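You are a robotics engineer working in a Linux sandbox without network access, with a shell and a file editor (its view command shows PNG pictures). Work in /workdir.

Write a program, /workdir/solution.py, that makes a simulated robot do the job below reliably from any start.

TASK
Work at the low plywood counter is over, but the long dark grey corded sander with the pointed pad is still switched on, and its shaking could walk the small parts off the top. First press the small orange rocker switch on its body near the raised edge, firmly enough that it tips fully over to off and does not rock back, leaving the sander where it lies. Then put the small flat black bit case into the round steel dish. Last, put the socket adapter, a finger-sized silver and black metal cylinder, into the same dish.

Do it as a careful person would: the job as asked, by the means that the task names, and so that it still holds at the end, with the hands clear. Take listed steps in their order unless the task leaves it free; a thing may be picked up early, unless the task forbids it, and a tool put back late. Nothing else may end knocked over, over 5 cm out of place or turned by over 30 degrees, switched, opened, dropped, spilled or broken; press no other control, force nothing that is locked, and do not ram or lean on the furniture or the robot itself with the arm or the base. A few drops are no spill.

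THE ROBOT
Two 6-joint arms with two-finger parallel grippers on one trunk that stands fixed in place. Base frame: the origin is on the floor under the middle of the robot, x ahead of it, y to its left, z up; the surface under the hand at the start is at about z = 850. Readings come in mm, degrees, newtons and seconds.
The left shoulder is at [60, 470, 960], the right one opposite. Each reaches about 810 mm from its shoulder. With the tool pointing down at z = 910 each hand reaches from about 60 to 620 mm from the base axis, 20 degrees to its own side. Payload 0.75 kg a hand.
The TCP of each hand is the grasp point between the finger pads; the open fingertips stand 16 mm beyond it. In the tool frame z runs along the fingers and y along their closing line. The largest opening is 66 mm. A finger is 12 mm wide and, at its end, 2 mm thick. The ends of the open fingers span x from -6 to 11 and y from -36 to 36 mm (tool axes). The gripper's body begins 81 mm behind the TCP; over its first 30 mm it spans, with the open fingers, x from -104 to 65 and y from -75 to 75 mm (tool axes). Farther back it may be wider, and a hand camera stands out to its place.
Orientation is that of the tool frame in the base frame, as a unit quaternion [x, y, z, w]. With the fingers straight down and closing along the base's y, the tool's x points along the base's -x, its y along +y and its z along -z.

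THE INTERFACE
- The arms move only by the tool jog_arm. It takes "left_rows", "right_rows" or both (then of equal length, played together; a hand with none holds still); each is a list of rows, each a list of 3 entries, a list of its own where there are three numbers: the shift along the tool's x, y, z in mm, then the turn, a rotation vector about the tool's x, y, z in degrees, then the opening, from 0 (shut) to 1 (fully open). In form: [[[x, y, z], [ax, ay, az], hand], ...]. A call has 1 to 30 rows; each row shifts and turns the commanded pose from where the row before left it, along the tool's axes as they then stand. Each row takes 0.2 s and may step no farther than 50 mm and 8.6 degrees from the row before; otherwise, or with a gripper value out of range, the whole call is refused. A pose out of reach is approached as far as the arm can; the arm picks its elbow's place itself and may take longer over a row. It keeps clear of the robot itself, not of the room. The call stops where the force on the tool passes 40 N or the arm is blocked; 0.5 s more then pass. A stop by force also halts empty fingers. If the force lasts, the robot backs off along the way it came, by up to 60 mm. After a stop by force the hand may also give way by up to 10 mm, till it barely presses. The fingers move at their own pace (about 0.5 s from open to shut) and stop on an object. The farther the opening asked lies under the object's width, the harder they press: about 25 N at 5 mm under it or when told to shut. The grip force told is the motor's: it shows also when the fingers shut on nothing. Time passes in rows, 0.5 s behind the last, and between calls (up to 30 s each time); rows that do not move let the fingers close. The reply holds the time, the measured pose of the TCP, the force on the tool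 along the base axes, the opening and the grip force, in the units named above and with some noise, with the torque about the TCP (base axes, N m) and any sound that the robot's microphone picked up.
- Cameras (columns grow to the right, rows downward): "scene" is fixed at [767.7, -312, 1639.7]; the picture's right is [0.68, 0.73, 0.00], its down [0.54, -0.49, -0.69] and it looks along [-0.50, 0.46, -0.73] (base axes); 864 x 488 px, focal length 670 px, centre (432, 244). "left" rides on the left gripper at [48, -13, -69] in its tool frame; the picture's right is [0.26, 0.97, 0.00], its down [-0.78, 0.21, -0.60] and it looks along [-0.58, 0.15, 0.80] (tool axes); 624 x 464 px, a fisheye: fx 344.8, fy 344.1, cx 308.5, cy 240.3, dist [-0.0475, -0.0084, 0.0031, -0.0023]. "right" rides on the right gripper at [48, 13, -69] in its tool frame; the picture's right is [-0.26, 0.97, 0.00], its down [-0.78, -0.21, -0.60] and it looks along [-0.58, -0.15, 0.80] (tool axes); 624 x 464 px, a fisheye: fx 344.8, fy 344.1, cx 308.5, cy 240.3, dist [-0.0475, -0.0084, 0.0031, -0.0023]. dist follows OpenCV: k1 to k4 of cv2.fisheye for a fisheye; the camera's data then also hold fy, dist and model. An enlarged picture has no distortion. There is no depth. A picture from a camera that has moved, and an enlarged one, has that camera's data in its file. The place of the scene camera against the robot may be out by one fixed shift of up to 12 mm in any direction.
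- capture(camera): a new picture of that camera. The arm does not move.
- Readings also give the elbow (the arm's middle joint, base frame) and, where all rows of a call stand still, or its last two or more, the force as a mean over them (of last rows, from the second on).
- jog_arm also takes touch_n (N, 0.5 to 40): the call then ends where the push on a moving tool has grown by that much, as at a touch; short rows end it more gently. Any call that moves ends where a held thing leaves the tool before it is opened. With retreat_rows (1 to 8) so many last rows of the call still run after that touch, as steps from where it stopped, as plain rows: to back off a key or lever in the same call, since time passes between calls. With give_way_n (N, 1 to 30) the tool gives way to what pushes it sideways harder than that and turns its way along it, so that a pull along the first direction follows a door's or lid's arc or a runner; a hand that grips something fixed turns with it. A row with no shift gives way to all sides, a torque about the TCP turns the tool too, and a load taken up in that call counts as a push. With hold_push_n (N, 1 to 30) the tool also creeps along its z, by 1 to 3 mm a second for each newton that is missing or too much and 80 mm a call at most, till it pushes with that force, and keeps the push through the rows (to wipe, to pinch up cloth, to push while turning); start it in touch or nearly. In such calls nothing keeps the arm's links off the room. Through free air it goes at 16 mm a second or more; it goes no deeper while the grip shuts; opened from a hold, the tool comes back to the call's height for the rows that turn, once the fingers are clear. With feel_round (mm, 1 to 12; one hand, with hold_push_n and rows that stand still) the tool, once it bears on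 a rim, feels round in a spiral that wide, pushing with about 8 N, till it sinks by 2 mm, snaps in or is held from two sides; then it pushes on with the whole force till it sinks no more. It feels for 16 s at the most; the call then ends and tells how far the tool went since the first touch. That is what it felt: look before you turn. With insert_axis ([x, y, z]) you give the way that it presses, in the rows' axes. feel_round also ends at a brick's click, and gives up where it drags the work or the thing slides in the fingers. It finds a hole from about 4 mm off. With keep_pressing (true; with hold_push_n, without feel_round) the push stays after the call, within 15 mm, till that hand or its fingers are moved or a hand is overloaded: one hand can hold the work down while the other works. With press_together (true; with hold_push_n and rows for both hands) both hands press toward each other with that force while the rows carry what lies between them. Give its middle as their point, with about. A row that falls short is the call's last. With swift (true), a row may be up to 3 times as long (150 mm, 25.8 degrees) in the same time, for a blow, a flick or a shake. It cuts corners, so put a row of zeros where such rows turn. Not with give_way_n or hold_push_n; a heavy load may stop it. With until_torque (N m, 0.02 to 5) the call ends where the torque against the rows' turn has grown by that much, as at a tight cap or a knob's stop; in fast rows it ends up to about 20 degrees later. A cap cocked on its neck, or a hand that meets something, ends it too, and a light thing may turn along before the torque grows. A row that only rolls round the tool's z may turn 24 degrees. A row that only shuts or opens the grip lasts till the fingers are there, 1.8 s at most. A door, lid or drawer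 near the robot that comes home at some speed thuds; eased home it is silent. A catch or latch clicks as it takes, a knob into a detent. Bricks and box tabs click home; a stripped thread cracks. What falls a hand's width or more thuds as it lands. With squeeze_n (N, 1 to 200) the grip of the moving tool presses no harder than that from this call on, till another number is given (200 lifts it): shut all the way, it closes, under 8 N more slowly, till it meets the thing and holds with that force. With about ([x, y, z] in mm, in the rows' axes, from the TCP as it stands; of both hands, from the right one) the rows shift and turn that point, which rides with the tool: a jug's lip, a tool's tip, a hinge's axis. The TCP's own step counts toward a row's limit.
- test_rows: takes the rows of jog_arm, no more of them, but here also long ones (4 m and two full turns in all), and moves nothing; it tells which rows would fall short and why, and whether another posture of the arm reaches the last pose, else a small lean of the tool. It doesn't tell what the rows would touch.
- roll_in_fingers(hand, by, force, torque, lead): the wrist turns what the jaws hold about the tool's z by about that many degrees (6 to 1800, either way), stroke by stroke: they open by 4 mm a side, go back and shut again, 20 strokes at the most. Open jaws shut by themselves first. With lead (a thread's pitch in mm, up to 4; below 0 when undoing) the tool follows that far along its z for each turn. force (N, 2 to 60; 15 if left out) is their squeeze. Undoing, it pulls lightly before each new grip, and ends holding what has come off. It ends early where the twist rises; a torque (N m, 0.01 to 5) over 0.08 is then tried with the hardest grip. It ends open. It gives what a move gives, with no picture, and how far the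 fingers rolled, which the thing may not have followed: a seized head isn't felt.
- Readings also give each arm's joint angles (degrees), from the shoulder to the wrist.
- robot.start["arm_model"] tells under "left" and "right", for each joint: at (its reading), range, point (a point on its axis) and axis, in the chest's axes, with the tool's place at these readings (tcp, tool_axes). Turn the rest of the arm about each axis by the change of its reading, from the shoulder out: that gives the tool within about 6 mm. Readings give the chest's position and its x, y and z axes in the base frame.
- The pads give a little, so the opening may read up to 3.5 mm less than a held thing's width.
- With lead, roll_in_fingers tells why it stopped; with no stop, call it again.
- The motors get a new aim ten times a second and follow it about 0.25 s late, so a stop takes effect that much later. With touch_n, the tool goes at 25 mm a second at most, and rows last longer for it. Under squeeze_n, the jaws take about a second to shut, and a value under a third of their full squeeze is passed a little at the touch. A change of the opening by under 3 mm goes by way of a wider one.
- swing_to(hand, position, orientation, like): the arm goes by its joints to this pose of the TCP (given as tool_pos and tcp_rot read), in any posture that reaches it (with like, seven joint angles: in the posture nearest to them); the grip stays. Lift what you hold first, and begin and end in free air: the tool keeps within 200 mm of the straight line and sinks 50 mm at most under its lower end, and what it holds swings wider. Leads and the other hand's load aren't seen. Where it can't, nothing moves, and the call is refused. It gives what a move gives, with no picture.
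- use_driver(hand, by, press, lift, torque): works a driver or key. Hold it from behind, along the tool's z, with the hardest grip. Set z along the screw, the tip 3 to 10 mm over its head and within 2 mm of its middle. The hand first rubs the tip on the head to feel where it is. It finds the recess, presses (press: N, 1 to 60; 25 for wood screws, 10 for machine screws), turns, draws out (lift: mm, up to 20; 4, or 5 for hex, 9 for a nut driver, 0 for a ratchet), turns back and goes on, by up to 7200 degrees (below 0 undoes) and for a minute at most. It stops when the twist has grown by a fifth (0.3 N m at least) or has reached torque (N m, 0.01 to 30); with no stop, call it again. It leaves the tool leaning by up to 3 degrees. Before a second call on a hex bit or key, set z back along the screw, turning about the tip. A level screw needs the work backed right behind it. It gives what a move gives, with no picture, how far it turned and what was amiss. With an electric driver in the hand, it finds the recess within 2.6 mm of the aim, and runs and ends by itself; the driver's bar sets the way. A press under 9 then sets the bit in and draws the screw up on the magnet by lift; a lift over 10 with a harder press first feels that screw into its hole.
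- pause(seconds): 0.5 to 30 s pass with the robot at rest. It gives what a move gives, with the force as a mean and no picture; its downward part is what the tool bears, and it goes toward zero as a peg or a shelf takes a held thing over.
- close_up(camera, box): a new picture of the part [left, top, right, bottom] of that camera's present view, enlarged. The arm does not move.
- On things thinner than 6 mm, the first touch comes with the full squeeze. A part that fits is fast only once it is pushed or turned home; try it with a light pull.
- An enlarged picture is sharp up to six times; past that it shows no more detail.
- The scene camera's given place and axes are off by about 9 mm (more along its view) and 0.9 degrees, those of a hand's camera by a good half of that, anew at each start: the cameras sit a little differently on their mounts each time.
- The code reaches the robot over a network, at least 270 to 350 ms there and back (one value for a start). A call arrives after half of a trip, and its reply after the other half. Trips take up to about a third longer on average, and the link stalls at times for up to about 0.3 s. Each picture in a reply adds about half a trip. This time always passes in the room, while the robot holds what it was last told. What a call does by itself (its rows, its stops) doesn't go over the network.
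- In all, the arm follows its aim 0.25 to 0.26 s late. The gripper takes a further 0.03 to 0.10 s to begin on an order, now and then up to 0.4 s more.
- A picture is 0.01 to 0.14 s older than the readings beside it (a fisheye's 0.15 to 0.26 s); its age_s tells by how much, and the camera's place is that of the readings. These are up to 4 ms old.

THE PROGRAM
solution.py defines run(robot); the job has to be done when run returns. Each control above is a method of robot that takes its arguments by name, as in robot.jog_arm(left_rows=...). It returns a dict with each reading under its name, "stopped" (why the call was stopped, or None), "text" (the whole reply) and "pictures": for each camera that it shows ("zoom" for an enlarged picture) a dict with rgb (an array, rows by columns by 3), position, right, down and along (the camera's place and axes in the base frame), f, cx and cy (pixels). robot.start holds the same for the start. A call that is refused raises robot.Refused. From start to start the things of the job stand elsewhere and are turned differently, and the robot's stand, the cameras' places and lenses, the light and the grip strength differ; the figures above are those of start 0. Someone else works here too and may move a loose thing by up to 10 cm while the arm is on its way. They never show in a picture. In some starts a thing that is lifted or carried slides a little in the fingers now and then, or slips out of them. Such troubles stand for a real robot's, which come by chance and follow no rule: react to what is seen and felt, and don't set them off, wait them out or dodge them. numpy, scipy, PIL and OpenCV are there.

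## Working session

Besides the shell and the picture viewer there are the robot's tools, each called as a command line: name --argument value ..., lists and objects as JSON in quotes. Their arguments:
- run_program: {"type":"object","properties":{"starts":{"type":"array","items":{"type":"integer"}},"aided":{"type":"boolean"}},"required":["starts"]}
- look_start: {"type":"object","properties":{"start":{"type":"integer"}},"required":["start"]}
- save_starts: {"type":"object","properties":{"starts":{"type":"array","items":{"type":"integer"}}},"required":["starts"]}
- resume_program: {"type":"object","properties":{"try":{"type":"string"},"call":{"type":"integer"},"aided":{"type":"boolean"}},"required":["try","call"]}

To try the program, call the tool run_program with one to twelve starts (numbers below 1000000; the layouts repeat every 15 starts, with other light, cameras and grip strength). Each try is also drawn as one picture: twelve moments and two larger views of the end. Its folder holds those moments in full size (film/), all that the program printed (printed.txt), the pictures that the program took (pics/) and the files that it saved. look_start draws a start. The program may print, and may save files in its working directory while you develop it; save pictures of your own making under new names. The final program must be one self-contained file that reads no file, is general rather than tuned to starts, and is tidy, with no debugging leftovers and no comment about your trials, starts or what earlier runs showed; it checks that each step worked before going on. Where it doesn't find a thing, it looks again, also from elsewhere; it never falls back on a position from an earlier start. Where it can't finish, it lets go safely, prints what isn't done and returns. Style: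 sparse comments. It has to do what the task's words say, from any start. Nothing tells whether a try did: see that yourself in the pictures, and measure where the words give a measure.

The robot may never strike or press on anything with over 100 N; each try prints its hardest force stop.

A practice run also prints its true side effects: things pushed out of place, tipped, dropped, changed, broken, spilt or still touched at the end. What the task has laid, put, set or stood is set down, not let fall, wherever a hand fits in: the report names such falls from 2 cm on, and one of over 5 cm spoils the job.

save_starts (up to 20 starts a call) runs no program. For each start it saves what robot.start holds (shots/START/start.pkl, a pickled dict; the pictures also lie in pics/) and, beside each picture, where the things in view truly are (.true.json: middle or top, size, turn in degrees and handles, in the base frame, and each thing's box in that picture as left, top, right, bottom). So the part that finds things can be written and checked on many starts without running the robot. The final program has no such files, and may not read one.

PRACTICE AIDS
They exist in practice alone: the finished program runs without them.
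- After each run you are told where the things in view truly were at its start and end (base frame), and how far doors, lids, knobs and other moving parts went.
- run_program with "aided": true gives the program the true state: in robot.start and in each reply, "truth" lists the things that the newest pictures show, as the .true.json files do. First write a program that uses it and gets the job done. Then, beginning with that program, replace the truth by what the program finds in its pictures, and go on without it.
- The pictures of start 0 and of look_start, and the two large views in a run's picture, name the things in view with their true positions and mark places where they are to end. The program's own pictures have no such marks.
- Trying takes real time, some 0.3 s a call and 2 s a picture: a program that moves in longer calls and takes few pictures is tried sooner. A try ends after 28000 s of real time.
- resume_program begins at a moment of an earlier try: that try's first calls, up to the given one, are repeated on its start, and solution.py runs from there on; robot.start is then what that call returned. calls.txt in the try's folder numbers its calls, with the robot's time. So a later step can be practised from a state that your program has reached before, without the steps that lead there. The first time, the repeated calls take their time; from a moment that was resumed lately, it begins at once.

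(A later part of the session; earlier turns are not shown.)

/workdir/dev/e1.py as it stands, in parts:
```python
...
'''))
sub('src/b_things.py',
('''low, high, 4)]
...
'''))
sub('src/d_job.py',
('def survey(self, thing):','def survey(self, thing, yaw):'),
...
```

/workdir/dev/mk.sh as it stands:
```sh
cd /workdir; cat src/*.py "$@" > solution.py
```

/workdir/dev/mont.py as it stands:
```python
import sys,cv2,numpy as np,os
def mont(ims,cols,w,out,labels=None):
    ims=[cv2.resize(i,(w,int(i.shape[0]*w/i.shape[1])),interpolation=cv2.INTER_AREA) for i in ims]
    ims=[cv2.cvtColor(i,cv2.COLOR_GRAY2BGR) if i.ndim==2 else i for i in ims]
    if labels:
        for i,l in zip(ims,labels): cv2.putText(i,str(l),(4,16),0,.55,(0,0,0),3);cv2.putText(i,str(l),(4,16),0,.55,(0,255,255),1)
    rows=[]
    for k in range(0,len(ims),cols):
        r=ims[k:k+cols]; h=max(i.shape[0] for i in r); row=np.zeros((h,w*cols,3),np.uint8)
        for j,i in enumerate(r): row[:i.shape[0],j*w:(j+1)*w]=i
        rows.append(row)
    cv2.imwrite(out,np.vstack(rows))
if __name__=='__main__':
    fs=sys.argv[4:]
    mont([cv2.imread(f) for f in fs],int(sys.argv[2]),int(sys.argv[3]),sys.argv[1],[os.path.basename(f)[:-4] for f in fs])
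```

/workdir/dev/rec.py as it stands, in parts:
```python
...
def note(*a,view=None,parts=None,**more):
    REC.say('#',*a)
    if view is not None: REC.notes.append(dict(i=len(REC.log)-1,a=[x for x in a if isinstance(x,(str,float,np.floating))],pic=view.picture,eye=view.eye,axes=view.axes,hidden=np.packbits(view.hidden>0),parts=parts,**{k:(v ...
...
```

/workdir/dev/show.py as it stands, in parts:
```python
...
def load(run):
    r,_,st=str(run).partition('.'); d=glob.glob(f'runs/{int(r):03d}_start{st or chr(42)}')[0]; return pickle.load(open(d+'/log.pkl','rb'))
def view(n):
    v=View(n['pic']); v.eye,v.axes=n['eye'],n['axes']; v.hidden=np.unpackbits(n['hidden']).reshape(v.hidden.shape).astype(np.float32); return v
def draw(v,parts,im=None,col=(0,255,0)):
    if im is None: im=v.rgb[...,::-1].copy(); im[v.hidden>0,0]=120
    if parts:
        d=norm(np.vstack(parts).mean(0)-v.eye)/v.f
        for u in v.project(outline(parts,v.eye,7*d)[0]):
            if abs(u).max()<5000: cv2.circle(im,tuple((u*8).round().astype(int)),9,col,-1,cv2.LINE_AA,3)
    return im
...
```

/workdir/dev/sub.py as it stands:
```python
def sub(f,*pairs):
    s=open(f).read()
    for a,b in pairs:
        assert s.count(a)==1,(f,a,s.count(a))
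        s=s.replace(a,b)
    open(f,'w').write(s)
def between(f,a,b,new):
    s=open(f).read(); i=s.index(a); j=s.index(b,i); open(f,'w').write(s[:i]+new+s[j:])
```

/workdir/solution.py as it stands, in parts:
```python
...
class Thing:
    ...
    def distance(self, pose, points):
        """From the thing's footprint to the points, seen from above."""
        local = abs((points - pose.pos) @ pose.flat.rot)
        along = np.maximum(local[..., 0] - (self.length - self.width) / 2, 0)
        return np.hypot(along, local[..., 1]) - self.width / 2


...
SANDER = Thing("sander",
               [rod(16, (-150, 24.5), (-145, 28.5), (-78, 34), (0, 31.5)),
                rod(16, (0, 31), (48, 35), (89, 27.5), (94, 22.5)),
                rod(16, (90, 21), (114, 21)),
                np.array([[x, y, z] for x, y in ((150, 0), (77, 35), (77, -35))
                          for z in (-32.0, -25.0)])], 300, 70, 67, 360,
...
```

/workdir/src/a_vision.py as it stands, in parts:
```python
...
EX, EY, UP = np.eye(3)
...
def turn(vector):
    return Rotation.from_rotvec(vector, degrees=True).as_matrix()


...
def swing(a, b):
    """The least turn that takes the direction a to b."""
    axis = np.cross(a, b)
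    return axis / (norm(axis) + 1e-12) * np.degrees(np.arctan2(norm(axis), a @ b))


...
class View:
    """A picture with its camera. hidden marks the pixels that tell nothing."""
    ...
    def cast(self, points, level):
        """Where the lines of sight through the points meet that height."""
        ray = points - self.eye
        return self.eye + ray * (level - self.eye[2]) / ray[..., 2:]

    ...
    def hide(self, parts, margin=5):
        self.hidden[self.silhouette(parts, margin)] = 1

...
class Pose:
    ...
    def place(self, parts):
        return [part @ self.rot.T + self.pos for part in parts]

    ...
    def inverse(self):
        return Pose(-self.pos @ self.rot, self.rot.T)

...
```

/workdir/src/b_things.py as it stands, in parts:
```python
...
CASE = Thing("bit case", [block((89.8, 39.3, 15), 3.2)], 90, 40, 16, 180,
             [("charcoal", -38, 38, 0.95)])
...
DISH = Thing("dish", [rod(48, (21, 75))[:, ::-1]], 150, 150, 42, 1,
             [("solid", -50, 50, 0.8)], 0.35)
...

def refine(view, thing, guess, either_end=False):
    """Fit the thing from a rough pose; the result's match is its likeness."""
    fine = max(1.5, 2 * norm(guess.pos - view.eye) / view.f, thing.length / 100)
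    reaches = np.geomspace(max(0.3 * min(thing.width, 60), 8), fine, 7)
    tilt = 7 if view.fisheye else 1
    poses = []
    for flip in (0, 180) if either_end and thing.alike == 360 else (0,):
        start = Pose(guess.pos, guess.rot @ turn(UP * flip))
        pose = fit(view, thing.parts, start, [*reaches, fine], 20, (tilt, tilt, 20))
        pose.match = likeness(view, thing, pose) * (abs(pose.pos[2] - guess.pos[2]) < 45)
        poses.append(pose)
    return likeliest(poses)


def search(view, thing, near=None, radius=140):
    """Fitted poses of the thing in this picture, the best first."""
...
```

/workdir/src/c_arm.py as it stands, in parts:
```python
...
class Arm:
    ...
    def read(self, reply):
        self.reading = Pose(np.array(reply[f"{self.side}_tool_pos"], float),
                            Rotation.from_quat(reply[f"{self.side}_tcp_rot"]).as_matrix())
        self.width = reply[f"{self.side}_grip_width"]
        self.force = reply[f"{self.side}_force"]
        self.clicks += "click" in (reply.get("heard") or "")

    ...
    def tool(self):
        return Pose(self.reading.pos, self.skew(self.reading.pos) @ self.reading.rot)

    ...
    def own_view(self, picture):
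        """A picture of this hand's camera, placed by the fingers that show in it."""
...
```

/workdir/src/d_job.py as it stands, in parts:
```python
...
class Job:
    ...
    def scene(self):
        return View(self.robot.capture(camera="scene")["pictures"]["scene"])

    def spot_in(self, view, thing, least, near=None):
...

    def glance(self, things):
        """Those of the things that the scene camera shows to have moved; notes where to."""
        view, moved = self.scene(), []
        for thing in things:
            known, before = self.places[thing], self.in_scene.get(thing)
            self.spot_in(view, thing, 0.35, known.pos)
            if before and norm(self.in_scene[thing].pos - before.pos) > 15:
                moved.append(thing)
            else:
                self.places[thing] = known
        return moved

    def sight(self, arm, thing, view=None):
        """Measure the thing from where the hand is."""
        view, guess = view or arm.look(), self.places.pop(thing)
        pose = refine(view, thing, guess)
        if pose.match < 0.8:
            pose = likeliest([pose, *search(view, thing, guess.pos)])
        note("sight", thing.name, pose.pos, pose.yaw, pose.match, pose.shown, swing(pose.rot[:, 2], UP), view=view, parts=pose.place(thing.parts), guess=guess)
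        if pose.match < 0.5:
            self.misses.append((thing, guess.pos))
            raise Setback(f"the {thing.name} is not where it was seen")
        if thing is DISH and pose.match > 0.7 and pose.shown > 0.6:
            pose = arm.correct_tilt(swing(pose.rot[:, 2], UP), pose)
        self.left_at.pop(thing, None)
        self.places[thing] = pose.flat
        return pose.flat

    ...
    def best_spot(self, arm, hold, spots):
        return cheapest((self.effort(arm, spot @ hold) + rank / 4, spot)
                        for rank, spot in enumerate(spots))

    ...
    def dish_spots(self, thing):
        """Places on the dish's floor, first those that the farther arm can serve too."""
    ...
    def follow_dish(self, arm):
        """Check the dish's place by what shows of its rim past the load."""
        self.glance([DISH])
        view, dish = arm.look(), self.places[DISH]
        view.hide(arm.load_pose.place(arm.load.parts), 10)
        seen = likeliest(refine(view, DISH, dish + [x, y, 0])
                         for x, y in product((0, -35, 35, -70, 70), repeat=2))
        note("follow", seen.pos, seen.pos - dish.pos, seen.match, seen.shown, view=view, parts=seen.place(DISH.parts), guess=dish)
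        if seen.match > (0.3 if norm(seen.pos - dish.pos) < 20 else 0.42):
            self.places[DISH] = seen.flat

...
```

```bash
cd /workdir; cat runs/018_start110/pics/065_right.json | tr -d ' \n' | cut -c1-500; echo; cat > dev/re.py <<'E'
E
rm dev/re.py; cat > dev/replay.py <<'E'
import sys; sys.path.insert(0,'dev')
from show import *
import json
def pic(d,n):
    p=json.load(open(f'{d}/pics/{n}.json')); p['rgb']=cv2.imread(f'{d}/pics/{n}.png')[...,::-1].copy(); return p
def cam(p): v=View(p); return Pose(v.eye,v.axes)
if __name__=='__main__':
    log,notes=load('19.110'); d='runs/018_start110'
    class R: start=log[0][2]
    a=Arm(R,'right'); rel=cam(R.start['pictures']['right']).inverse@a.reading; a.tilt=np.array([1.9,-1.4,-.1])
    def look(n,w): p=pic(d,n); a.reading=cam(p)@rel; a.width=w; return a.own_view(p)
    for n in('036','038','041'): look(n+'_right',66)
    for n in('044','059','064','100'):
        v=View(pic(d,n+'_scene')); print(n,[(v.cast(p.pos,871),round(float(p.match),2)) for p in search(v,DISH,np.array([290,20,871.]))])
    h=[n for n in notes if n['a'][0]=='held'][0]; a.read(log[h['i']-1][2]); held=a.tool.inverse@Pose(*h['guess']); ims=[]
    for n in('060','065'):
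        v=look(n+'_right',38); v.hide((a.tool@held).place(CASE.parts),10); print(n,'load',(a.tool@held).pos)
        for g in([322,1,871.],[308,-19,869.],[340,-10,869.]):
            L=sorted((refine(v,DISH,Pose(np.array(g)+[x,y,0],np.eye(3))) for x,y in product((0,-35,35,-70,70),repeat=2)),key=lambda p:-p.match)
            print('  ',g,[(p.pos.round().tolist(),round(float(p.match),2),round(float(p.shown),2)) for p in L[:3]]); ims.append(draw(v,L[0].place(DISH.parts)))
    mont(ims,3,560,'dev/v.png')
E
python3 dev/replay.py
```

```text
{"position":[366.4,-57.6,982.9],"right":[-0.9628,-0.2671,0.0418],"down":[-0.1645,0.7015,0.6934],"along":[-0.2145,0.6607,-0.7193],"f":344.8,"cx":308.5,"cy":240.3,"fy":344.1,"dist":[-0.0475,-0.0084,0.0031,-0.0023],"model":"fisheye","age_s":0.229}

044 [(array([323.1,  -0.9, 871. ]), 0.29), (array([405.5, -47.8, 871. ]), 0.16), (array([189.2, 178.4, 871. ]), 0.11), (array([ 188.7, -137.8,  871. ]), 0.11)]
059 [(array([323.2,   1.1, 871. ]), 0.75), (array([ 188.6, -135.7,  871. ]), 0.11), (array([189.1, 179.8, 871. ]), 0.11)]
064 [(array([323.3,   0.8, 871. ]), 0.58), (array([189.1, 178.8, 871. ]), 0.11), (array([ 188.5, -134.9,  871. ]), 0.11)]
100 [(array([323.1,   0.2, 871. ]), 0.37), (array([415.9, -39.3, 871. ]), 0.17), (array([189.1, 179.3, 871. ]), 0.11), (array([ 188.5, -134.8,  871. ]), 0.11)]
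060 load [265.4  45.  926.7]
   [322, 1, 871.0] [([335.0, -8.0, 856.0], 0.75, 0.37), ([307.0, -23.0, 873.0], 0.73, 0.26), ([340.0, -12.0, 853.0], 0.73, 0.39)]
   [308, -19, 869.0] [([340.0, -13.0, 853.0], 0.73, 0.39), ([337.0, -9.0, 854.0], 0.72, 0.39), ([310.0, -19.0, 870.0], 0.71, 0.26)]
   [340, -10, 869.0] [([340.0, -12.0, 854.0], 0.75, 0.38), ([326.0, -21.0, 863.0], 0.74, 0.31), ([310.0, -18.0, 869.0], 0.73, 0.26)]
065 load [349.5  -3.7 908.2]
   [322, 1, 871.0] [([308.0, -19.0, 869.0], 0.3, 0.21), ([289.0, -8.0, 872.0], 0.11, 0.34), ([398.0, 31.0, 874.0], 0.09, 0.45)]
   [308, -19, 869.0] [([308.0, -18.0, 870.0], 0.3, 0.2), ([328.0, -18.0, 884.0], 0.14, 0.35), ([389.0, 15.0, 876.0], 0.06, 0.46)]
   [340, -10, 869.0] [([307.0, -20.0, 867.0], 0.3, 0.2), ([273.0, -17.0, 874.0], 0.11, 0.2), ([414.0, 46.0, 863.0], 0.1, 0.46)]
```

View /workdir/dev/v.png

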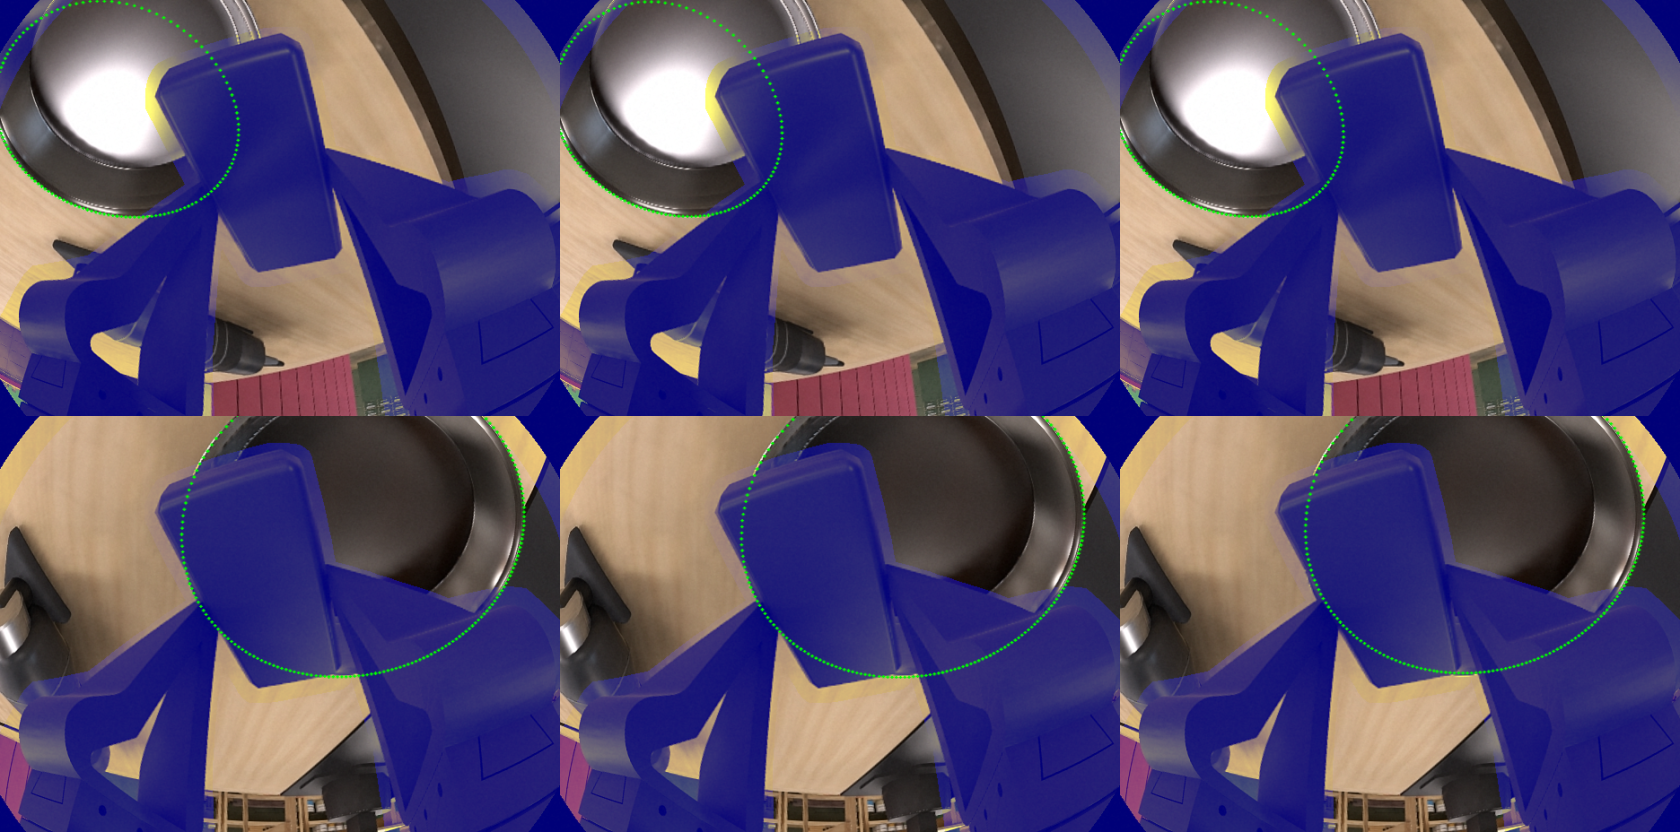

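```bash
cd /workdir; python3 - <<'E'
import sys; sys.path.insert(0,'dev')
from sub import *
sub('src/b_things.py',('def refine(view, thing, guess, either_end=False):','def refine(view, thing, guess, either_end=False, shift_sd=20):'),
('[*reaches, fine], 20, (tilt','[*reaches, fine], shift_sd, (tilt'))
E
cat > dev/fol2.py <<'E'
import sys; sys.path.insert(0,'dev')
from show import *
from multiprocessing import Pool
def one(d):
    rng=np.random.default_rng(len(d)+int(d.split('start')[1][:-8])); res=[]
    for n in pickle.load(open(d,'rb'))[1]:
        if n['a'][0]!='follow': continue
        v=view(n); c=np.vstack(n['parts']).mean(0)-UP*21; ref=Pose(np.r_[c[:2],n['guess'][0][2]],np.eye(3))
        for r in (0,45,90):
          g=ref.flat+turn(UP*rng.uniform(0,360))@EX*r
          for k,sd in enumerate((20,(20,20,1))):
            L=[refine(v,DISH,g+[x,y,0],shift_sd=sd) for x,y in product((0,-35,35,70,-70),repeat=2)]
            res.append((d,n['i'],r,k,c[2]-ref.pos[2],[(norm((p.pos-c)[:2]),p.pos[2]-ref.pos[2],p.match,p.shown,norm(swing(p.rot[:,2],UP))) for p in L]))
    return res
if __name__=='__main__':
    cv2.setNumThreads(1)
    R=sum(Pool(2).map(one,sorted(glob.glob('runs/01[3457]_*/log.pkl')),1),[]); pickle.dump(R,open('dev/fol2.pkl','wb'))
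E
time python3 dev/fol2.py; cat > dev/fol3.py <<'E'
import pickle,numpy as np
np.set_printoptions(precision=2,suppress=True,linewidth=200)
R=pickle.load(open('dev/fol2.pkl','rb'))
print('dz',np.percentile([r[4] for r in R],[0,2,10,50,90,98,100]))
for k in(0,1):
  for zs in (999,15):
    for r in(0,45,90):
        T=[];F=[]
        for q in R:
            if q[2:4]==(r,k):
                A=np.array(q[5]); m=A[:,2]*np.exp(-(A[:,1]/zs)**2/2); T.append(max([0,*m[A[:,0]<10]])); F.append(max([0,*m[A[:,0]>=10]]))
        T,F=np.array(T),np.array(F); print(k,zs,r,len(T),'true low',np.sort(T)[:6],'false hi',np.sort(F)[-6:],'false wins',np.sort(F[F>T]))
E
python3 dev/fol3.py
```

```text
dz [-3.55 -3.41 -1.38  0.68  4.05  5.49 10.15]
0 999 0 97 true low [0.43 0.45 0.46 0.5  0.54 0.54] false hi [0.62 0.62 0.64 0.65 0.69 0.7 ] false wins []
0 999 45 97 true low [0.42 0.43 0.49 0.51 0.54 0.54] false hi [0.67 0.67 0.7  0.71 0.76 0.83] false wins []
0 999 90 97 true low [0.   0.   0.44 0.44 0.45 0.46] false hi [0.58 0.58 0.59 0.62 0.64 0.71] false wins [0.49 0.58 0.71]
0 15 0 97 true low [0.43 0.44 0.46 0.5  0.54 0.54] false hi [0.47 0.49 0.5  0.51 0.62 0.68] false wins []
0 15 45 97 true low [0.4  0.41 0.46 0.51 0.54 0.54] false hi [0.49 0.5  0.52 0.57 0.66 0.68] false wins []
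0 15 90 97 true low [0.   0.   0.4  0.43 0.44 0.45] false hi [0.46 0.47 0.47 0.51 0.51 0.52] false wins [0.47 0.51]
1 999 0 97 true low [0.43 0.45 0.46 0.47 0.49 0.5 ] false hi [0.49 0.49 0.51 0.55 0.56 0.56] false wins []
1 999 45 97 true low [0.44 0.44 0.46 0.49 0.5  0.51] false hi [0.49 0.51 0.51 0.57 0.6  0.68] false wins []
1 999 90 97 true low [0.28 0.44 0.44 0.46 0.46 0.49] false hi [0.49 0.5  0.54 0.55 0.57 0.57] false wins []
1 15 0 97 true low [0.43 0.45 0.46 0.47 0.49 0.5 ] false hi [0.49 0.49 0.51 0.55 0.56 0.56] false wins []
1 15 45 97 true low [0.44 0.44 0.46 0.49 0.5  0.51] false hi [0.49 0.51 0.51 0.57 0.6  0.68] false wins []
1 15 90 97 true low [0.28 0.44 0.44 0.46 0.46 0.49] false hi [0.49 0.5  0.54 0.55 0.57 0.57] false wins []
real	2m13.526s
user	4m17.054s
sys	0m1.490s
```

```bash
cd /workdir; python3 - <<'E'
import sys; sys.path.insert(0,'dev')
from sub import *
sub('src/d_job.py',('refine(view, DISH, dish + [x, y, 0])','refine(view, DISH, dish + [x, y, 0], shift_sd=(20, 20, 1))'),
('seen.match > (0.3 if norm(seen.pos - dish.pos) < 20 else 0.42):','seen.match > 0.25:'))
between('src/d_job.py','    def glance(','    def sight(','''    def glance(self, things):
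        """Those of the things that the scene camera shows to have moved; updates their places."""
        view, moved = self.scene(), []
        for thing in things:
            known, before = self.places[thing], self.in_scene.get(thing)
            self.spot_in(view, thing, 0.35, known.pos)
            seen, self.places[thing] = self.places[thing], known
            if before and min(norm(seen.pos - before.pos), norm(seen.pos - known.pos)) > 15:
                bias = known.pos - before.pos
                if norm(bias) < norm(seen.pos - known.pos):     # else a hand has seen it since
                    self.places[thing] = seen + bias
                    moved.append(thing)
        return moved

''')
E
sed -i 's/np.eye(3))) for x,y/np.eye(3)),shift_sd=(20,20,1)) for x,y/' dev/replay.py; python3 dev/replay.py | tail -8; grep -h 'TRUE steel' -c runs/01[3457]_*/trace.txt | tr '\n' ' '; for f in runs/01[3457]_*/trace.txt; do python3 - $f <<'E'
import sys,re,numpy as np
P=[(int(l.split()[0]),eval(re.search(r'\[.*\]',l)[0])) for l in open(sys.argv[1]) if 'TRUE steel' in l]
if P and np.linalg.norm(np.subtract(P[0][1],P[-1][1]))>8: print(sys.argv[1],[(i,p[:2]) for i,p in P][:6])
E
done
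```

```text
060 load [265.4  45.  926.7]
   [322, 1, 871.0] [([309.0, -21.0, 871.0], 0.71, 0.26), ([308.0, -21.0, 871.0], 0.7, 0.26), ([303.0, -15.0, 871.0], 0.62, 0.25)]
   [308, -19, 869.0] [([310.0, -18.0, 869.0], 0.7, 0.26), ([316.0, -21.0, 869.0], 0.7, 0.28), ([309.0, -21.0, 869.0], 0.67, 0.26)]
   [340, -10, 869.0] [([319.0, -24.0, 869.0], 0.74, 0.29), ([310.0, -18.0, 869.0], 0.73, 0.26), ([309.0, -20.0, 869.0], 0.7, 0.25)]
065 load [349.5  -3.7 908.2]
   [322, 1, 871.0] [([308.0, -18.0, 871.0], 0.29, 0.2), ([289.0, -8.0, 871.0], 0.11, 0.33), ([401.0, 34.0, 871.0], 0.1, 0.45)]
   [308, -19, 869.0] [([308.0, -19.0, 869.0], 0.29, 0.2), ([395.0, 17.0, 869.0], 0.07, 0.39), ([272.0, -18.0, 869.0], 0.05, 0.23)]
   [340, -10, 869.0] [([300.0, -16.0, 869.0], 0.29, 0.24), ([267.0, -19.0, 869.0], 0.09, 0.21), ([411.0, 47.0, 869.0], 0.08, 0.45)]
0 0 0 0 1 0 0 2 0 0 0 0 0 1 0 1 0 0 2 0 1 3 0 0 1 2 0 4 0 0 1 2 0 0 1 0 0 2 0 0 0 0 0 0 0 0 0 0 
```

```bash
cd /workdir; python3 - <<'E'
import sys; sys.path.insert(0,'dev')
from sub import *
between('src/d_job.py','            if before and min(','        return moved','''            news = before and norm(known.pos - before.pos) < norm(known.pos - seen.pos)
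            if news and norm(seen.pos - before.pos) > 15:
                self.places[thing] += seen.pos - before.pos
                moved.append(thing)
''')
E
cat > dev/shift.py <<'E'

SHIFTED=[]; _lid=Job.lay_in_dish
def lid(self,arm):
    t=arm.load
    if t not in SHIFTED:
        SHIFTED.append(t); rng=np.random.default_rng(int(abs(sum(self.robot.start['left_tool_pos']))*10)+len(SHIFTED)); true=self.places[DISH]
        for k in range(100):
            d=turn(UP*rng.uniform(0,360))@EX*rng.uniform(45,100); self.places[DISH]=true+d
            if SANDER.distance(self.places[SANDER],true.pos+d)>85 and (true.pos+d)[0]>240 and self.best_spot(arm,arm.held.inverse,self.dish_spots(t))[0]<np.inf: break
        scene=rng.random()<.5 and DISH in self.in_scene
        if scene: self.in_scene[DISH]+=d
        note('SHIFT',t.name,d,scene)
    _lid(self,arm)
Job.lay_in_dish=lid
E
sh dev/mk.sh dev/rec.py dev/shift.py; python3 -m py_compile solution.py
```

```text
(no output)
```

run_program --starts '[61,64,66,69,71,72,80,83]' --aided true

```text
start 61: the program ran to its end; ended at 230 s after 132 calls; force stops 0; side effects: none; picture: runs/020_start61/film.png
truly, at the start (base frame, mm): detail sander switch middle [530.0, 220.0, 899.0], turned to 30.0 degrees (shut 0.0, open 30.0); bit case middle [438.0, -104.0, 858.0], turned 165.0 degrees; steel parts dish middle [275.0, 150.0, 871.0], turned 172.0 degrees; socket adapter middle [285.0, -63.0, 861.0], turned -90.0 degrees; detail sander middle [500.0, 215.0, 883.0], turned -90.0 degrees; digital level power button middle [495.0, -275.0, 906.0], slid to -0.0 (shut 0.0, open 4.0); laser measure power button middle [570.0, -264.0, 884.0], slid to -0.0 (shut 0.0, open 4.0); laser measure measure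 button middle [570.0, -288.0, 884.0], slid to -0.0 (shut 0.0, open 4.0); digital level middle [495.0, -352.0, 875.0], turned -90.0 degrees
truly, at the end (base frame, mm): detail sander switch middle [533.0, 220.0, 894.0], turned to -0.0 degrees (shut 0.0, open 30.0); bit case middle [261.0, 156.0, 872.0], turned -109.0 degrees; steel parts dish middle [275.0, 150.0, 871.0], turned 172.0 degrees; socket adapter middle [304.0, 139.0, 874.0], turned -109.0 degrees; pine cleat first screw middle [520.0, -675.0, 900.0], slid to 0.0 (shut 0.0, open 20.0); digital level middle [495.0, -352.0, 875.0], turned -90.0 degrees; pine cleat middle [520.0, -710.0, 869.0], turned -90.0 degrees; digital level power button middle [495.0, -275.0, 906.0], slid to -0.0 (shut 0.0, open 4.0); detail sander middle [500.0, 215.0, 883.0], turned -90.0 degrees; laser measure measure button middle [570.0, -288.0, 884.0], slid to -0.0 (shut 0.0, open 4.0); laser measure middle [570.0, -302.0, 864.0], turned -90.0 degrees; old batten middle [610.0, -710.0, 869.0], turned -90.0 degrees; laser measure power button middle [570.0, -264.0, 884.0], slid to -0.0 (shut 0.0, open 4.0)
truly, parts that move: detail sander switch turns from 0 (shut) to 30 (open) degrees: 30 at the start, -0 to 30 on the way, -0 at the end; digital level power button slides from 0 (shut) to 4 (open) mm: -0 at the start, -0 to -0 on the way, -0 at the end; laser measure power button slides from 0 (shut) to 4 (open) mm: -0 at the start, -0 to -0 on the way, -0 at the end; laser measure measure button slides from 0 (shut) to 4 (open) mm: -0 at the start, -0 to -0 on the way, -0 at the end; moisture meter power button slides from 0 (shut) to 4 (open) mm: -0 at the start, -0 to -0 on the way, -0 at the end; screw gun direction switch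 slides from -4 (shut) to 4 (open) mm: 0 at the start, 0 to 0 on the way, 0 at the end; screw gun trigger slides from 0 (shut) to 7 (open) mm: -0 at the start, -0 to -0 on the way, -0 at the end; pine cleat first screw slides from 0 (shut) to 20 (open) mm: 0 at the start, 0 to 0 on the way, 0 at the end
Setback: the left arm was stopped in row 7 (left hand): the held thing left the tool; the commanded pose is now the measured one
Done.

start 64: the program ran to its end; ended at 326 s after 193 calls; force stops 0; side effects: none; picture: runs/020_start64/film.png
truly, at the start (base frame, mm): detail sander switch middle [531.0, 220.0, 899.0], turned to 30.0 degrees (shut 0.0, open 30.0); bit case middle [552.0, -104.0, 858.0], turned -138.0 degrees; steel parts dish middle [350.0, 92.0, 871.0], turned -155.0 degrees; socket adapter middle [320.0, -158.0, 861.0], turned -75.0 degrees; digital level power button middle [527.0, -323.0, 906.0], slid to -0.0 (shut 0.0, open 4.0); laser measure power button middle [602.0, -312.0, 884.0], slid to -0.0 (shut 0.0, open 4.0); digital level middle [527.0, -400.0, 875.0], turned -90.0 degrees; detail sander middle [500.0, 215.0, 883.0], turned -90.0 degrees
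truly, at the end (base frame, mm): detail sander switch middle [533.0, 220.0, 894.0], turned to -0.0 degrees (shut 0.0, open 30.0); bit case middle [336.0, 99.0, 872.0], turned -118.0 degrees; steel parts dish middle [350.0, 92.0, 871.0], turned -155.0 degrees; socket adapter middle [378.0, 78.0, 874.0], turned -119.0 degrees; pine cleat first screw middle [520.0, -675.0, 900.0], slid to 0.0 (shut 0.0, open 20.0); digital level middle [527.0, -400.0, 875.0], turned -90.0 degrees; digital level power button middle [527.0, -323.0, 906.0], slid to -0.0 (shut 0.0, open 4.0); pine cleat middle [520.0, -710.0, 869.0], turned -90.0 degrees; pine cleat second screw middle [520.0, -745.0, 900.0], slid to 0.0 (shut 0.0, open 20.0); detail sander middle [500.0, 215.0, 883.0], turned -90.0 degrees; laser measure measure button middle [602.0, -336.0, 884.0], slid to -0.0 (shut 0.0, open 4.0); laser measure middle [602.0, -350.0, 864.0], turned -90.0 degrees; laser measure power button middle [602.0, -312.0, 884.0], slid to -0.0 (shut 0.0, open 4.0); old batten middle [610.0, -710.0, 869.0], turned -90.0 degrees
truly, parts that move: detail sander switch turns from 0 (shut) to 30 (open) degrees: 30 at the start, -0 to 30 on the way, -0 at the end; digital level power button slides from 0 (shut) to 4 (open) mm: -0 at the start, -0 to -0 on the way, -0 at the end; laser measure power button slides from 0 (shut) to 4 (open) mm: -0 at the start, -0 to -0 on the way, -0 at the end; laser measure measure button slides from 0 (shut) to 4 (open) mm: -0 at the start, -0 to -0 on the way, -0 at the end; moisture meter power button slides from 0 (shut) to 4 (open) mm: -0 at the start, -0 to -0 on the way, -0 at the end; battery pack catch turns from 0 (shut) to 50 (open) degrees: 0 at the start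, 0 to 0 on the way, 0 at the end; pine cleat first screw slides from 0 (shut) to 20 (open) mm: 0 at the start, 0 to 0 on the way, 0 at the end; pine cleat second screw slides from 0 (shut) to 20 (open) mm: 0 at the start, 0 to 0 on the way, 0 at the end
Setback: the bit case has moved
Setback: the bit case is not in the fingers
Setback: the right arm was stopped in row 7 (right hand): the held thing left the tool; the commanded pose is now the measured one
Setback: the right arm was stopped in row 7 (right hand): the held thing left the tool; the commanded pose is now the measured one
Setback: the right arm was stopped in row 7 (right hand): the held thing left the tool; the commanded pose is now the measured one
Done.

start 66: the program ran to its end; ended at 154 s after 99 calls; force stops 0; side effects: none; picture: runs/020_start66/film.png
truly, at the start (base frame, mm): detail sander switch middle [530.0, 270.0, 899.0], turned to 30.0 degrees (shut 0.0, open 30.0); bit case middle [452.0, 36.0, 858.0], turned 127.0 degrees; steel parts dish middle [300.0, 329.0, 871.0], turned 121.0 degrees; socket adapter middle [268.0, 115.0, 861.0], turned -15.0 degrees; detail sander middle [500.0, 265.0, 883.0], turned -90.0 degrees; pine cleat first screw middle [520.0, -625.0, 900.0], slid to 0.0 (shut 0.0, open 20.0); digital level middle [495.0, -269.0, 875.0], turned -90.0 degrees; pine cleat second screw middle [520.0, -695.0, 900.0], slid to 0.0 (shut 0.0, open 20.0); pine cleat middle [520.0, -660.0, 869.0], turned -90.0 degrees; digital level power button middle [495.0, -192.0, 906.0], slid to -0.0 (shut 0.0, open 4.0)
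truly, at the end (base frame, mm): detail sander switch middle [533.0, 270.0, 894.0], turned to 0.1 degrees (shut 0.0, open 30.0); bit case middle [288.0, 337.0, 872.0], turned 68.0 degrees; steel parts dish middle [303.0, 328.0, 871.0], turned 121.0 degrees; socket adapter middle [334.0, 318.0, 874.0], turned -109.0 degrees; pine cleat first screw middle [520.0, -625.0, 900.0], slid to 0.0 (shut 0.0, open 20.0); pine cleat middle [520.0, -660.0, 869.0], turned -90.0 degrees; pine cleat second screw middle [520.0, -695.0, 900.0], slid to 0.0 (shut 0.0, open 20.0); detail sander middle [500.0, 265.0, 883.0], turned -90.0 degrees; digital level middle [495.0, -269.0, 875.0], turned -90.0 degrees; old batten middle [610.0, -660.0, 869.0], turned -90.0 degrees; digital level power button middle [495.0, -192.0, 906.0], slid to -0.0 (shut 0.0, open 4.0); laser measure middle [570.0, -219.0, 864.0], turned -90.0 degrees; laser measure measure button middle [570.0, -205.0, 884.0], slid to -0.0 (shut 0.0, open 4.0)
truly, parts that move: detail sander switch turns from 0 (shut) to 30 (open) degrees: 30 at the start, 0.1 to 30 on the way, 0.1 at the end; pine cleat first screw slides from 0 (shut) to 20 (open) mm: 0 at the start, 0 to 0 on the way, 0 at the end; pine cleat second screw slides from 0 (shut) to 20 (open) mm: 0 at the start, 0 to 0 on the way, 0 at the end; digital level power button slides from 0 (shut) to 4 (open) mm: -0 at the start, -0 to -0 on the way, -0 at the end; laser measure measure button slides from 0 (shut) to 4 (open) mm: -0 at the start, -0 to -0 on the way, -0 at the end; laser measure power button slides from 0 (shut) to 4 (open) mm: -0 at the start, -0 to -0 on the way, -0 at the end; moisture meter power button slides from 0 (shut) to 4 (open) mm: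 -0 at the start, -0 to -0 on the way, -0 at the end
Done.

start 69: the program ran to its end; ended at 174 s after 111 calls; force stops 0; side effects: none; picture: runs/020_start69/film.png
truly, at the start (base frame, mm): detail sander switch middle [530.0, 220.0, 899.0], turned to 30.0 degrees (shut 0.0, open 30.0); bit case middle [503.0, -132.0, 858.0], turned 27.0 degrees; steel parts dish middle [348.0, 75.0, 871.0], turned 78.0 degrees; socket adapter middle [304.0, -228.0, 861.0], turned -97.0 degrees; digital level power button middle [495.0, -401.0, 906.0], slid to -0.0 (shut 0.0, open 4.0); detail sander middle [500.0, 215.0, 883.0], turned -90.0 degrees
truly, at the end (base frame, mm): detail sander switch middle [533.0, 220.0, 894.0], turned to 0.1 degrees (shut 0.0, open 30.0); bit case middle [331.0, 84.0, 872.0], turned 62.0 degrees; steel parts dish middle [348.0, 75.0, 871.0], turned 78.0 degrees; socket adapter middle [372.0, 64.0, 874.0], turned -120.0 degrees; digital level middle [495.0, -478.0, 875.0], turned -90.0 degrees; digital level power button middle [495.0, -401.0, 906.0], slid to -0.0 (shut 0.0, open 4.0); pine cleat first screw middle [520.0, -675.0, 900.0], slid to 0.0 (shut 0.0, open 20.0); laser measure measure button middle [570.0, -414.0, 884.0], slid to -0.0 (shut 0.0, open 4.0); laser measure middle [570.0, -428.0, 864.0], turned -90.0 degrees; laser measure power button middle [570.0, -390.0, 884.0], slid to -0.0 (shut 0.0, open 4.0); pine cleat middle [520.0, -710.0, 869.0], turned -90.0 degrees; detail sander middle [500.0, 215.0, 883.0], turned -90.0 degrees; moisture meter middle [650.0, -434.0, 863.0], turned -90.0 degrees; old batten middle [610.0, -710.0, 869.0], turned -90.0 degrees; moisture meter power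 button middle [650.0, -386.0, 882.0], slid to -0.0 (shut 0.0, open 4.0)
truly, parts that move: detail sander switch turns from 0 (shut) to 30 (open) degrees: 30 at the start, 0 to 30 on the way, 0.1 at the end; digital level power button slides from 0 (shut) to 4 (open) mm: -0 at the start, -0 to -0 on the way, -0 at the end; laser measure power button slides from 0 (shut) to 4 (open) mm: -0 at the start, -0 to -0 on the way, -0 at the end; laser measure measure button slides from 0 (shut) to 4 (open) mm: -0 at the start, -0 to -0 on the way, -0 at the end; moisture meter power button slides from 0 (shut) to 4 (open) mm: -0 at the start, -0 to -0 on the way, -0 at the end; screw gun direction switch slides from -4 (shut) to 4 (open) mm: 0 at the start, 0 to 0 on the way, 0 at the end; screw gun chuck turns from 0 (shut) to 360 (open) degrees: 0 at the start, 0 to 0 on the way, 0 at the end; pine cleat first screw slides from 0 (shut) to 20 (open) mm: 0 at the start, 0 to 0 on the way, 0 at the end
Done.

start 71: the program ran to its end; ended at 192 s after 115 calls; force stops 0; side effects: none; picture: runs/020_start71/film.png
truly, at the start (base frame, mm): detail sander switch middle [530.0, 170.0, 899.0], turned to 30.0 degrees (shut 0.0, open 30.0); bit case middle [427.0, -191.0, 858.0], turned 33.0 degrees; steel parts dish middle [341.0, -11.0, 871.0], turned 45.0 degrees; socket adapter middle [380.0, -282.0, 861.0], turned -48.0 degrees; detail sander middle [500.0, 165.0, 883.0], turned -90.0 degrees; digital level power button middle [527.0, -373.0, 906.0], slid to -0.0 (shut 0.0, open 4.0); laser measure power button middle [602.0, -362.0, 884.0], slid to -0.0 (shut 0.0, open 4.0); digital level middle [527.0, -450.0, 875.0], turned -90.0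 degrees; laser measure middle [602.0, -400.0, 864.0], turned -90.0 degrees
truly, at the end (base frame, mm): detail sander switch middle [533.0, 170.0, 894.0], turned to 0.1 degrees (shut 0.0, open 30.0); bit case middle [334.0, -17.0, 872.0], turned 126.0 degrees; steel parts dish middle [341.0, -11.0, 871.0], turned 45.0 degrees; socket adapter middle [367.0, 11.0, 874.0], turned 129.0 degrees; digital level middle [527.0, -450.0, 875.0], turned -90.0 degrees; digital level power button middle [527.0, -373.0, 906.0], slid to -0.0 (shut 0.0, open 4.0); pine cleat middle [520.0, -760.0, 869.0], turned -90.0 degrees; laser measure measure button middle [602.0, -386.0, 884.0], slid to -0.0 (shut 0.0, open 4.0); laser measure middle [602.0, -400.0, 864.0], turned -90.0 degrees; pine cleat second screw middle [520.0, -795.0, 900.0], slid to 0.0 (shut 0.0, open 20.0); laser measure power button middle [602.0, -362.0, 884.0], slid to -0.0 (shut 0.0, open 4.0); old batten middle [610.0, -760.0, 869.0], turned -90.0 degrees; detail sander middle [500.0, 165.0, 883.0], turned -90.0 degrees
truly, parts that move: detail sander switch turns from 0 (shut) to 30 (open) degrees: 30 at the start, 0.1 to 30 on the way, 0.1 at the end; digital level power button slides from 0 (shut) to 4 (open) mm: -0 at the start, -0 to -0 on the way, -0 at the end; laser measure power button slides from 0 (shut) to 4 (open) mm: -0 at the start, -0 to -0 on the way, -0 at the end; pine cleat first screw slides from 0 (shut) to 20 (open) mm: 0 at the start, 0 to 0 on the way, 0 at the end; pine cleat second screw slides from 0 (shut) to 20 (open) mm: 0 at the start, 0 to 0 on the way, 0 at the end; moisture meter power button slides from 0 (shut) to 4 (open) mm: -0 at the start, -0 to -0 on the way,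 -0 at the end; laser measure measure button slides from 0 (shut) to 4 (open) mm: -0 at the start, -0 to -0 on the way, -0 at the end; screw gun direction switch slides from -4 (shut) to 4 (open) mm: 0 at the start, 0 to 0 on the way, 0 at the end
Setback: the switch is not to be seen on the sander
Done.

start 72: the program ran to its end; ended at 181 s after 111 calls; force stops 0; side effects: none; picture: runs/020_start72/film.png
truly, at the start (base frame, mm): detail sander switch middle [530.0, 220.0, 899.0], turned to 30.0 degrees (shut 0.0, open 30.0); bit case middle [401.0, -176.0, 858.0], turned 21.0 degrees; steel parts dish middle [331.0, 93.0, 871.0], turned -160.0 degrees; socket adapter middle [249.0, -189.0, 861.0], turned 98.0 degrees; detail sander middle [500.0, 215.0, 883.0], turned -90.0 degrees; digital level power button middle [495.0, -375.0, 906.0], slid to -0.0 (shut 0.0, open 4.0)
truly, at the end (base frame, mm): detail sander switch middle [533.0, 220.0, 894.0], turned to -0.0 degrees (shut 0.0, open 30.0); bit case middle [315.0, 103.0, 872.0], turned 59.0 degrees; steel parts dish middle [331.0, 93.0, 871.0], turned -160.0 degrees; socket adapter middle [356.0, 80.0, 874.0], turned 63.0 degrees; digital level middle [495.0, -452.0, 875.0], turned -90.0 degrees; pine cleat first screw middle [520.0, -675.0, 900.0], slid to 0.0 (shut 0.0, open 20.0); laser measure measure button middle [570.0, -388.0, 884.0], slid to -0.0 (shut 0.0, open 4.0); pine cleat middle [520.0, -710.0, 869.0], turned -90.0 degrees; laser measure middle [570.0, -402.0, 864.0], turned -90.0 degrees; detail sander middle [500.0, 215.0, 883.0], turned -90.0 degrees; old batten middle [610.0, -710.0, 869.0], turned -90.0 degrees; moisture meter middle [650.0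, -408.0, 863.0], turned -90.0 degrees; moisture meter power button middle [650.0, -360.0, 882.0], slid to -0.0 (shut 0.0, open 4.0)
truly, parts that move: detail sander switch turns from 0 (shut) to 30 (open) degrees: 30 at the start, -0 to 30 on the way, -0 at the end; digital level power button slides from 0 (shut) to 4 (open) mm: -0 at the start, -0 to -0 on the way, -0 at the end; moisture meter power button slides from 0 (shut) to 4 (open) mm: -0 at the start, -0 to -0 on the way, -0 at the end; laser measure power button slides from 0 (shut) to 4 (open) mm: -0 at the start, -0 to -0 on the way, -0 at the end; laser measure measure button slides from 0 (shut) to 4 (open) mm: -0 at the start, -0 to -0 on the way, -0 at the end; pine cleat first screw slides from 0 (shut) to 20 (open) mm: 0 at the start, 0 to 0 on the way, 0 at the end
Done.

start 80: the program ran to its end; ended at 131 s after 86 calls; force stops 0; side effects: none; picture: runs/020_start80/film.png
truly, at the start (base frame, mm): detail sander switch middle [530.0, 170.0, 899.0], turned to 30.0 degrees (shut 0.0, open 30.0); bit case middle [440.0, -68.0, 858.0], turned 24.0 degrees; steel parts dish middle [276.0, 43.0, 871.0], turned -56.0 degrees; socket adapter middle [219.0, -298.0, 861.0], turned -118.0 degrees; digital level power button middle [495.0, -441.0, 906.0], slid to -0.0 (shut 0.0, open 4.0); detail sander middle [500.0, 165.0, 883.0], turned -90.0 degrees
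truly, at the end (base frame, mm): detail sander switch middle [533.0, 170.0, 894.0], turned to -0.0 degrees (shut 0.0, open 30.0); bit case middle [250.0, 40.0, 872.0], turned 96.0 degrees; steel parts dish middle [271.0, 42.0, 871.0], turned -56.0 degrees; socket adapter middle [219.0, -298.0, 861.0], turned -118.0 degrees; digital level power button middle [495.0, -441.0, 906.0], slid to -0.0 (shut 0.0, open 4.0); digital level middle [495.0, -518.0, 875.0], turned -90.0 degrees; laser measure measure button middle [570.0, -454.0, 884.0], slid to -0.0 (shut 0.0, open 4.0); laser measure power button middle [570.0, -430.0, 884.0], slid to -0.0 (shut 0.0, open 4.0); laser measure middle [570.0, -468.0, 864.0], turned -90.0 degrees; pine cleat first screw middle [520.0, -725.0, 900.0], slid to 0.0 (shut 0.0, open 20.0); pine cleat middle [520.0, -760.0, 869.0], turned -90.0 degrees; moisture meter power button middle [650.0, -426.0, 882.0], slid to -0.0 (shut 0.0, open 4.0); moisture meter middle [650.0, -474.0, 863.0], turned -90.0 degrees; old batten middle [610.0, -760.0, 869.0], turned -90.0 degrees; detail sander middle [500.0, 165.0, 883.0], turned -90.0 degrees
truly, parts that move: detail sander switch turns from 0 (shut) to 30 (open) degrees: 30 at the start, -0 to 30 on the way, -0 at the end; digital level power button slides from 0 (shut) to 4 (open) mm: -0 at the start, -0 to -0 on the way, -0 at the end; moisture meter power button slides from 0 (shut) to 4 (open) mm: -0 at the start, -0 to -0 on the way, -0 at the end; laser measure power button slides from 0 (shut) to 4 (open) mm: -0 at the start, -0 to -0 on the way, -0 at the end; laser measure measure button slides from 0 (shut) to 4 (open) mm: -0 at the start, -0 to -0 on the way, -0 at the end; pine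 cleat first screw slides from 0 (shut) to 20 (open) mm: 0 at the start, 0 to 0 on the way, 0 at the end
Setback: it is out of the right arm's reach
Setback: it is out of the right arm's reach
Setback: it is out of the right arm's reach
Setback: it is out of the right arm's reach
Setback: it is out of the right arm's reach
Setback: it is out of the right arm's reach
Setback: it is out of the right arm's reach
Setback: it is out of the right arm's reach
Setback: it is out of the right arm's reach
Setback: it is out of the right arm's reach
Setback: it is out of the right arm's reach
Setback: it is out of the right arm's reach
Not done: put the socket adapter into the dish

start 83: the program ran to its end; ended at 175 s after 110 calls; force stops 0; side effects: none; picture: runs/020_start83/film.png
truly, at the start (base frame, mm): detail sander switch middle [531.0, 170.0, 899.0], turned to 30.0 degrees (shut 0.0, open 30.0); bit case middle [526.0, -60.0, 858.0], turned -96.0 degrees; steel parts dish middle [306.0, 57.0, 871.0], turned 63.0 degrees; socket adapter middle [346.0, -235.0, 861.0], turned -24.0 degrees; detail sander middle [500.0, 165.0, 883.0], turned -90.0 degrees; digital level power button middle [550.0, -373.0, 906.0], slid to -0.0 (shut 0.0, open 4.0)
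truly, at the end (base frame, mm): detail sander switch middle [533.0, 170.0, 894.0], turned to -0.0 degrees (shut 0.0, open 30.0); bit case middle [292.0, 65.0, 872.0], turned -113.0 degrees; steel parts dish middle [306.0, 57.0, 871.0], turned 63.0 degrees; socket adapter middle [331.0, 46.0, 874.0], turned 65.0 degrees; digital level middle [550.0, -450.0, 875.0], turned -90.0 degrees; digital level power button middle [550.0, -373.0, 906.0], slid to -0.0 (shut 0.0, open 4.0); pine cleat middle [520.0, -760.0, 869.0], turned -90.0 degrees; pine cleat second screw middle [520.0, -795.0, 900.0], slid to 0.0 (shut 0.0, open 20.0); laser measure measure button middle [625.0, -386.0, 884.0], slid to -0.0 (shut 0.0, open 4.0); laser measure middle [625.0, -400.0, 864.0], turned -90.0 degrees; old batten middle [610.0, -760.0, 869.0], turned -90.0 degrees; detail sander middle [500.0, 165.0, 883.0], turned -90.0 degrees
truly, parts that move: detail sander switch turns from 0 (shut) to 30 (open) degrees: 30 at the start, -0 to 30 on the way, -0 at the end; digital level power button slides from 0 (shut) to 4 (open) mm: -0 at the start, -0 to -0 on the way, -0 at the end; moisture meter power button slides from 0 (shut) to 4 (open) mm: -0 at the start, -0 to -0 on the way, -0 at the end; laser measure power button slides from 0 (shut) to 4 (open) mm: -0 at the start, -0 to -0 on the way, -0 at the end; laser measure measure button slides from 0 (shut) to 4 (open) mm: -0 at the start, -0 to -0 on the way, -0 at the end; pine cleat second screw slides from 0 (shut) to 20 (open) mm: 0 at the start, 0 to 0 on the way, 0 at the end
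Done.
```

```bash
cd /workdir; for d in runs/020_*; do echo == $d; grep -E ' # (SHIFT|follow|SETBACK)' $d/trace.txt | sh dev/f | sed 's/follow \[[^]]*\]/follow/' | cut -c1-80; done
```

```text
== runs/020_start61
43 # SHIFT bit case [-15.5 -84.3 0. ] True
49 # follow [6.9 4.3 0.1] 0.47 0.26
52 # follow [ 0.5 -3.1 0. ] 0.82 0.41
88 # SETBACK the left arm was stopped in row 7 (left hand): the held thing left 
111 # SHIFT socket adapter [ 88.5 -38.1 0. ] True
114 # follow [-88.6 34.7 0. ] 0.5 0.18
118 # follow [-0.8 -0. 0. ] 0.49 0.36
== runs/020_start64
34 # SETBACK the bit case has moved
52 # SETBACK the bit case is not in the fingers
70 # SETBACK the right arm was stopped in row 7 (right hand): the held thing lef
90 # SHIFT bit case [-79. 43.5 0. ] True
93 # follow [9.3 0.2 0.1] 0.27 0.22
97 # follow [-9. -3.2 0.2] 0.59 0.35
131 # SETBACK the right arm was stopped in row 7 (right hand): the held thing le
150 # SETBACK the right arm was stopped in row 7 (right hand): the held thing le
172 # SHIFT socket adapter [-16.8 78.2 0. ] False
176 # follow [ 18. -75.2 -0.2] 0.81 0.45
179 # follow [-0.2 -1.4 -1. ] 0.88 0.49
== runs/020_start66
40 # SHIFT bit case [ 54.1 -31.9 0. ] False
46 # follow [-55.4 20.1 0. ] 0.3 0.33
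49 # follow [1.7 4.9 0.1] 0.64 0.43
78 # SHIFT socket adapter [ 62.8 -63. 0. ] True
81 # follow [-71.1 51. 0. ] 0.78 0.42
84 # follow [ 4. 3.9 -0.3] 0.64 0.45
== runs/020_start69
46 # SHIFT bit case [-59.5 29.2 0. ] True
50 # follow [ 0.3 15. 0. ] 0.24 0.48
53 # follow [-0.3 0.4 -0.6] 0.76 0.51
84 # SHIFT socket adapter [-88.5 5.1 0. ] False
89 # follow [87.5 -0.2 -0. ] 0.82 0.52
93 # follow [ 1.4 -0.8 0.4] 0.95 0.47
== runs/020_start71
7 # SETBACK the switch is not to be seen on the sander
51 # SHIFT bit case [-58.8 14.5 0. ] True
54 # follow [37. -3.3 -0. ] 0.19 0.43
57 # follow [30. -1.1 -0.1] 0.54 0.38
60 # follow [-6.3 -1. 0.1] 0.63 0.39
89 # SHIFT socket adapter [-64.6 -3.5 0. ] False
95 # follow [68.6 8.6 0. ] 0.58 0.37
98 # follow [-9. 7.9 0.1] 0.48 0.38
101 # follow [ 2.1 -3.3 0.2] 0.58 0.32
== runs/020_start72
42 # SHIFT bit case [-61.9 19.7 0. ] True
46 # follow [ 6.6 -0.6 0. ] 0.6 0.36
49 # follow [-1.8 -1.1 -0.5] 0.82 0.47
86 # SHIFT socket adapter [ 1. -51.1 0. ] True
90 # follow [ 3. -3.9 0. ] 0.87 0.38
93 # follow [0.4 1.3 0.1] 0.97 0.48
== runs/020_start80
45 # SHIFT bit case [ 26.3 -54.7 0. ] True
49 # follow [ 7.5 -1. -0.1] 0.41 0.32
52 # follow [-13.3 6.4 -0.1] 0.59 0.35
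55 # follow [-4.1 -1. -0. ] 0.56 0.36
74 # SETBACK it is out of the right arm's reach
75 # SETBACK it is out of the right arm's reach
76 # SETBACK it is out of the right arm's reach
77 # SETBACK it is out of the right arm's reach
78 # SETBACK it is out of the right arm's reach
79 # SETBACK it is out of the right arm's reach
80 # SETBACK it is out of the right arm's reach
81 # SETBACK it is out of the right arm's reach
82 # SETBACK it is out of the right arm's reach
83 # SETBACK it is out of the right arm's reach
84 # SETBACK it is out of the right arm's reach
85 # SETBACK it is out of the right arm's reach
== runs/020_start83
46 # SHIFT bit case [ 2.6 -67.2 0. ] True
50 # follow [ 1. -1.3 0.2] 0.75 0.34
53 # follow [-4.4 0.7 0.1] 0.69 0.51
85 # SHIFT socket adapter [-59.5 29.2 0. ] True
91 # follow [-0.1 1.7 0.3] 0.85 0.65
94 # follow [1.3 1.9 0.3] 0.75 0.48
```

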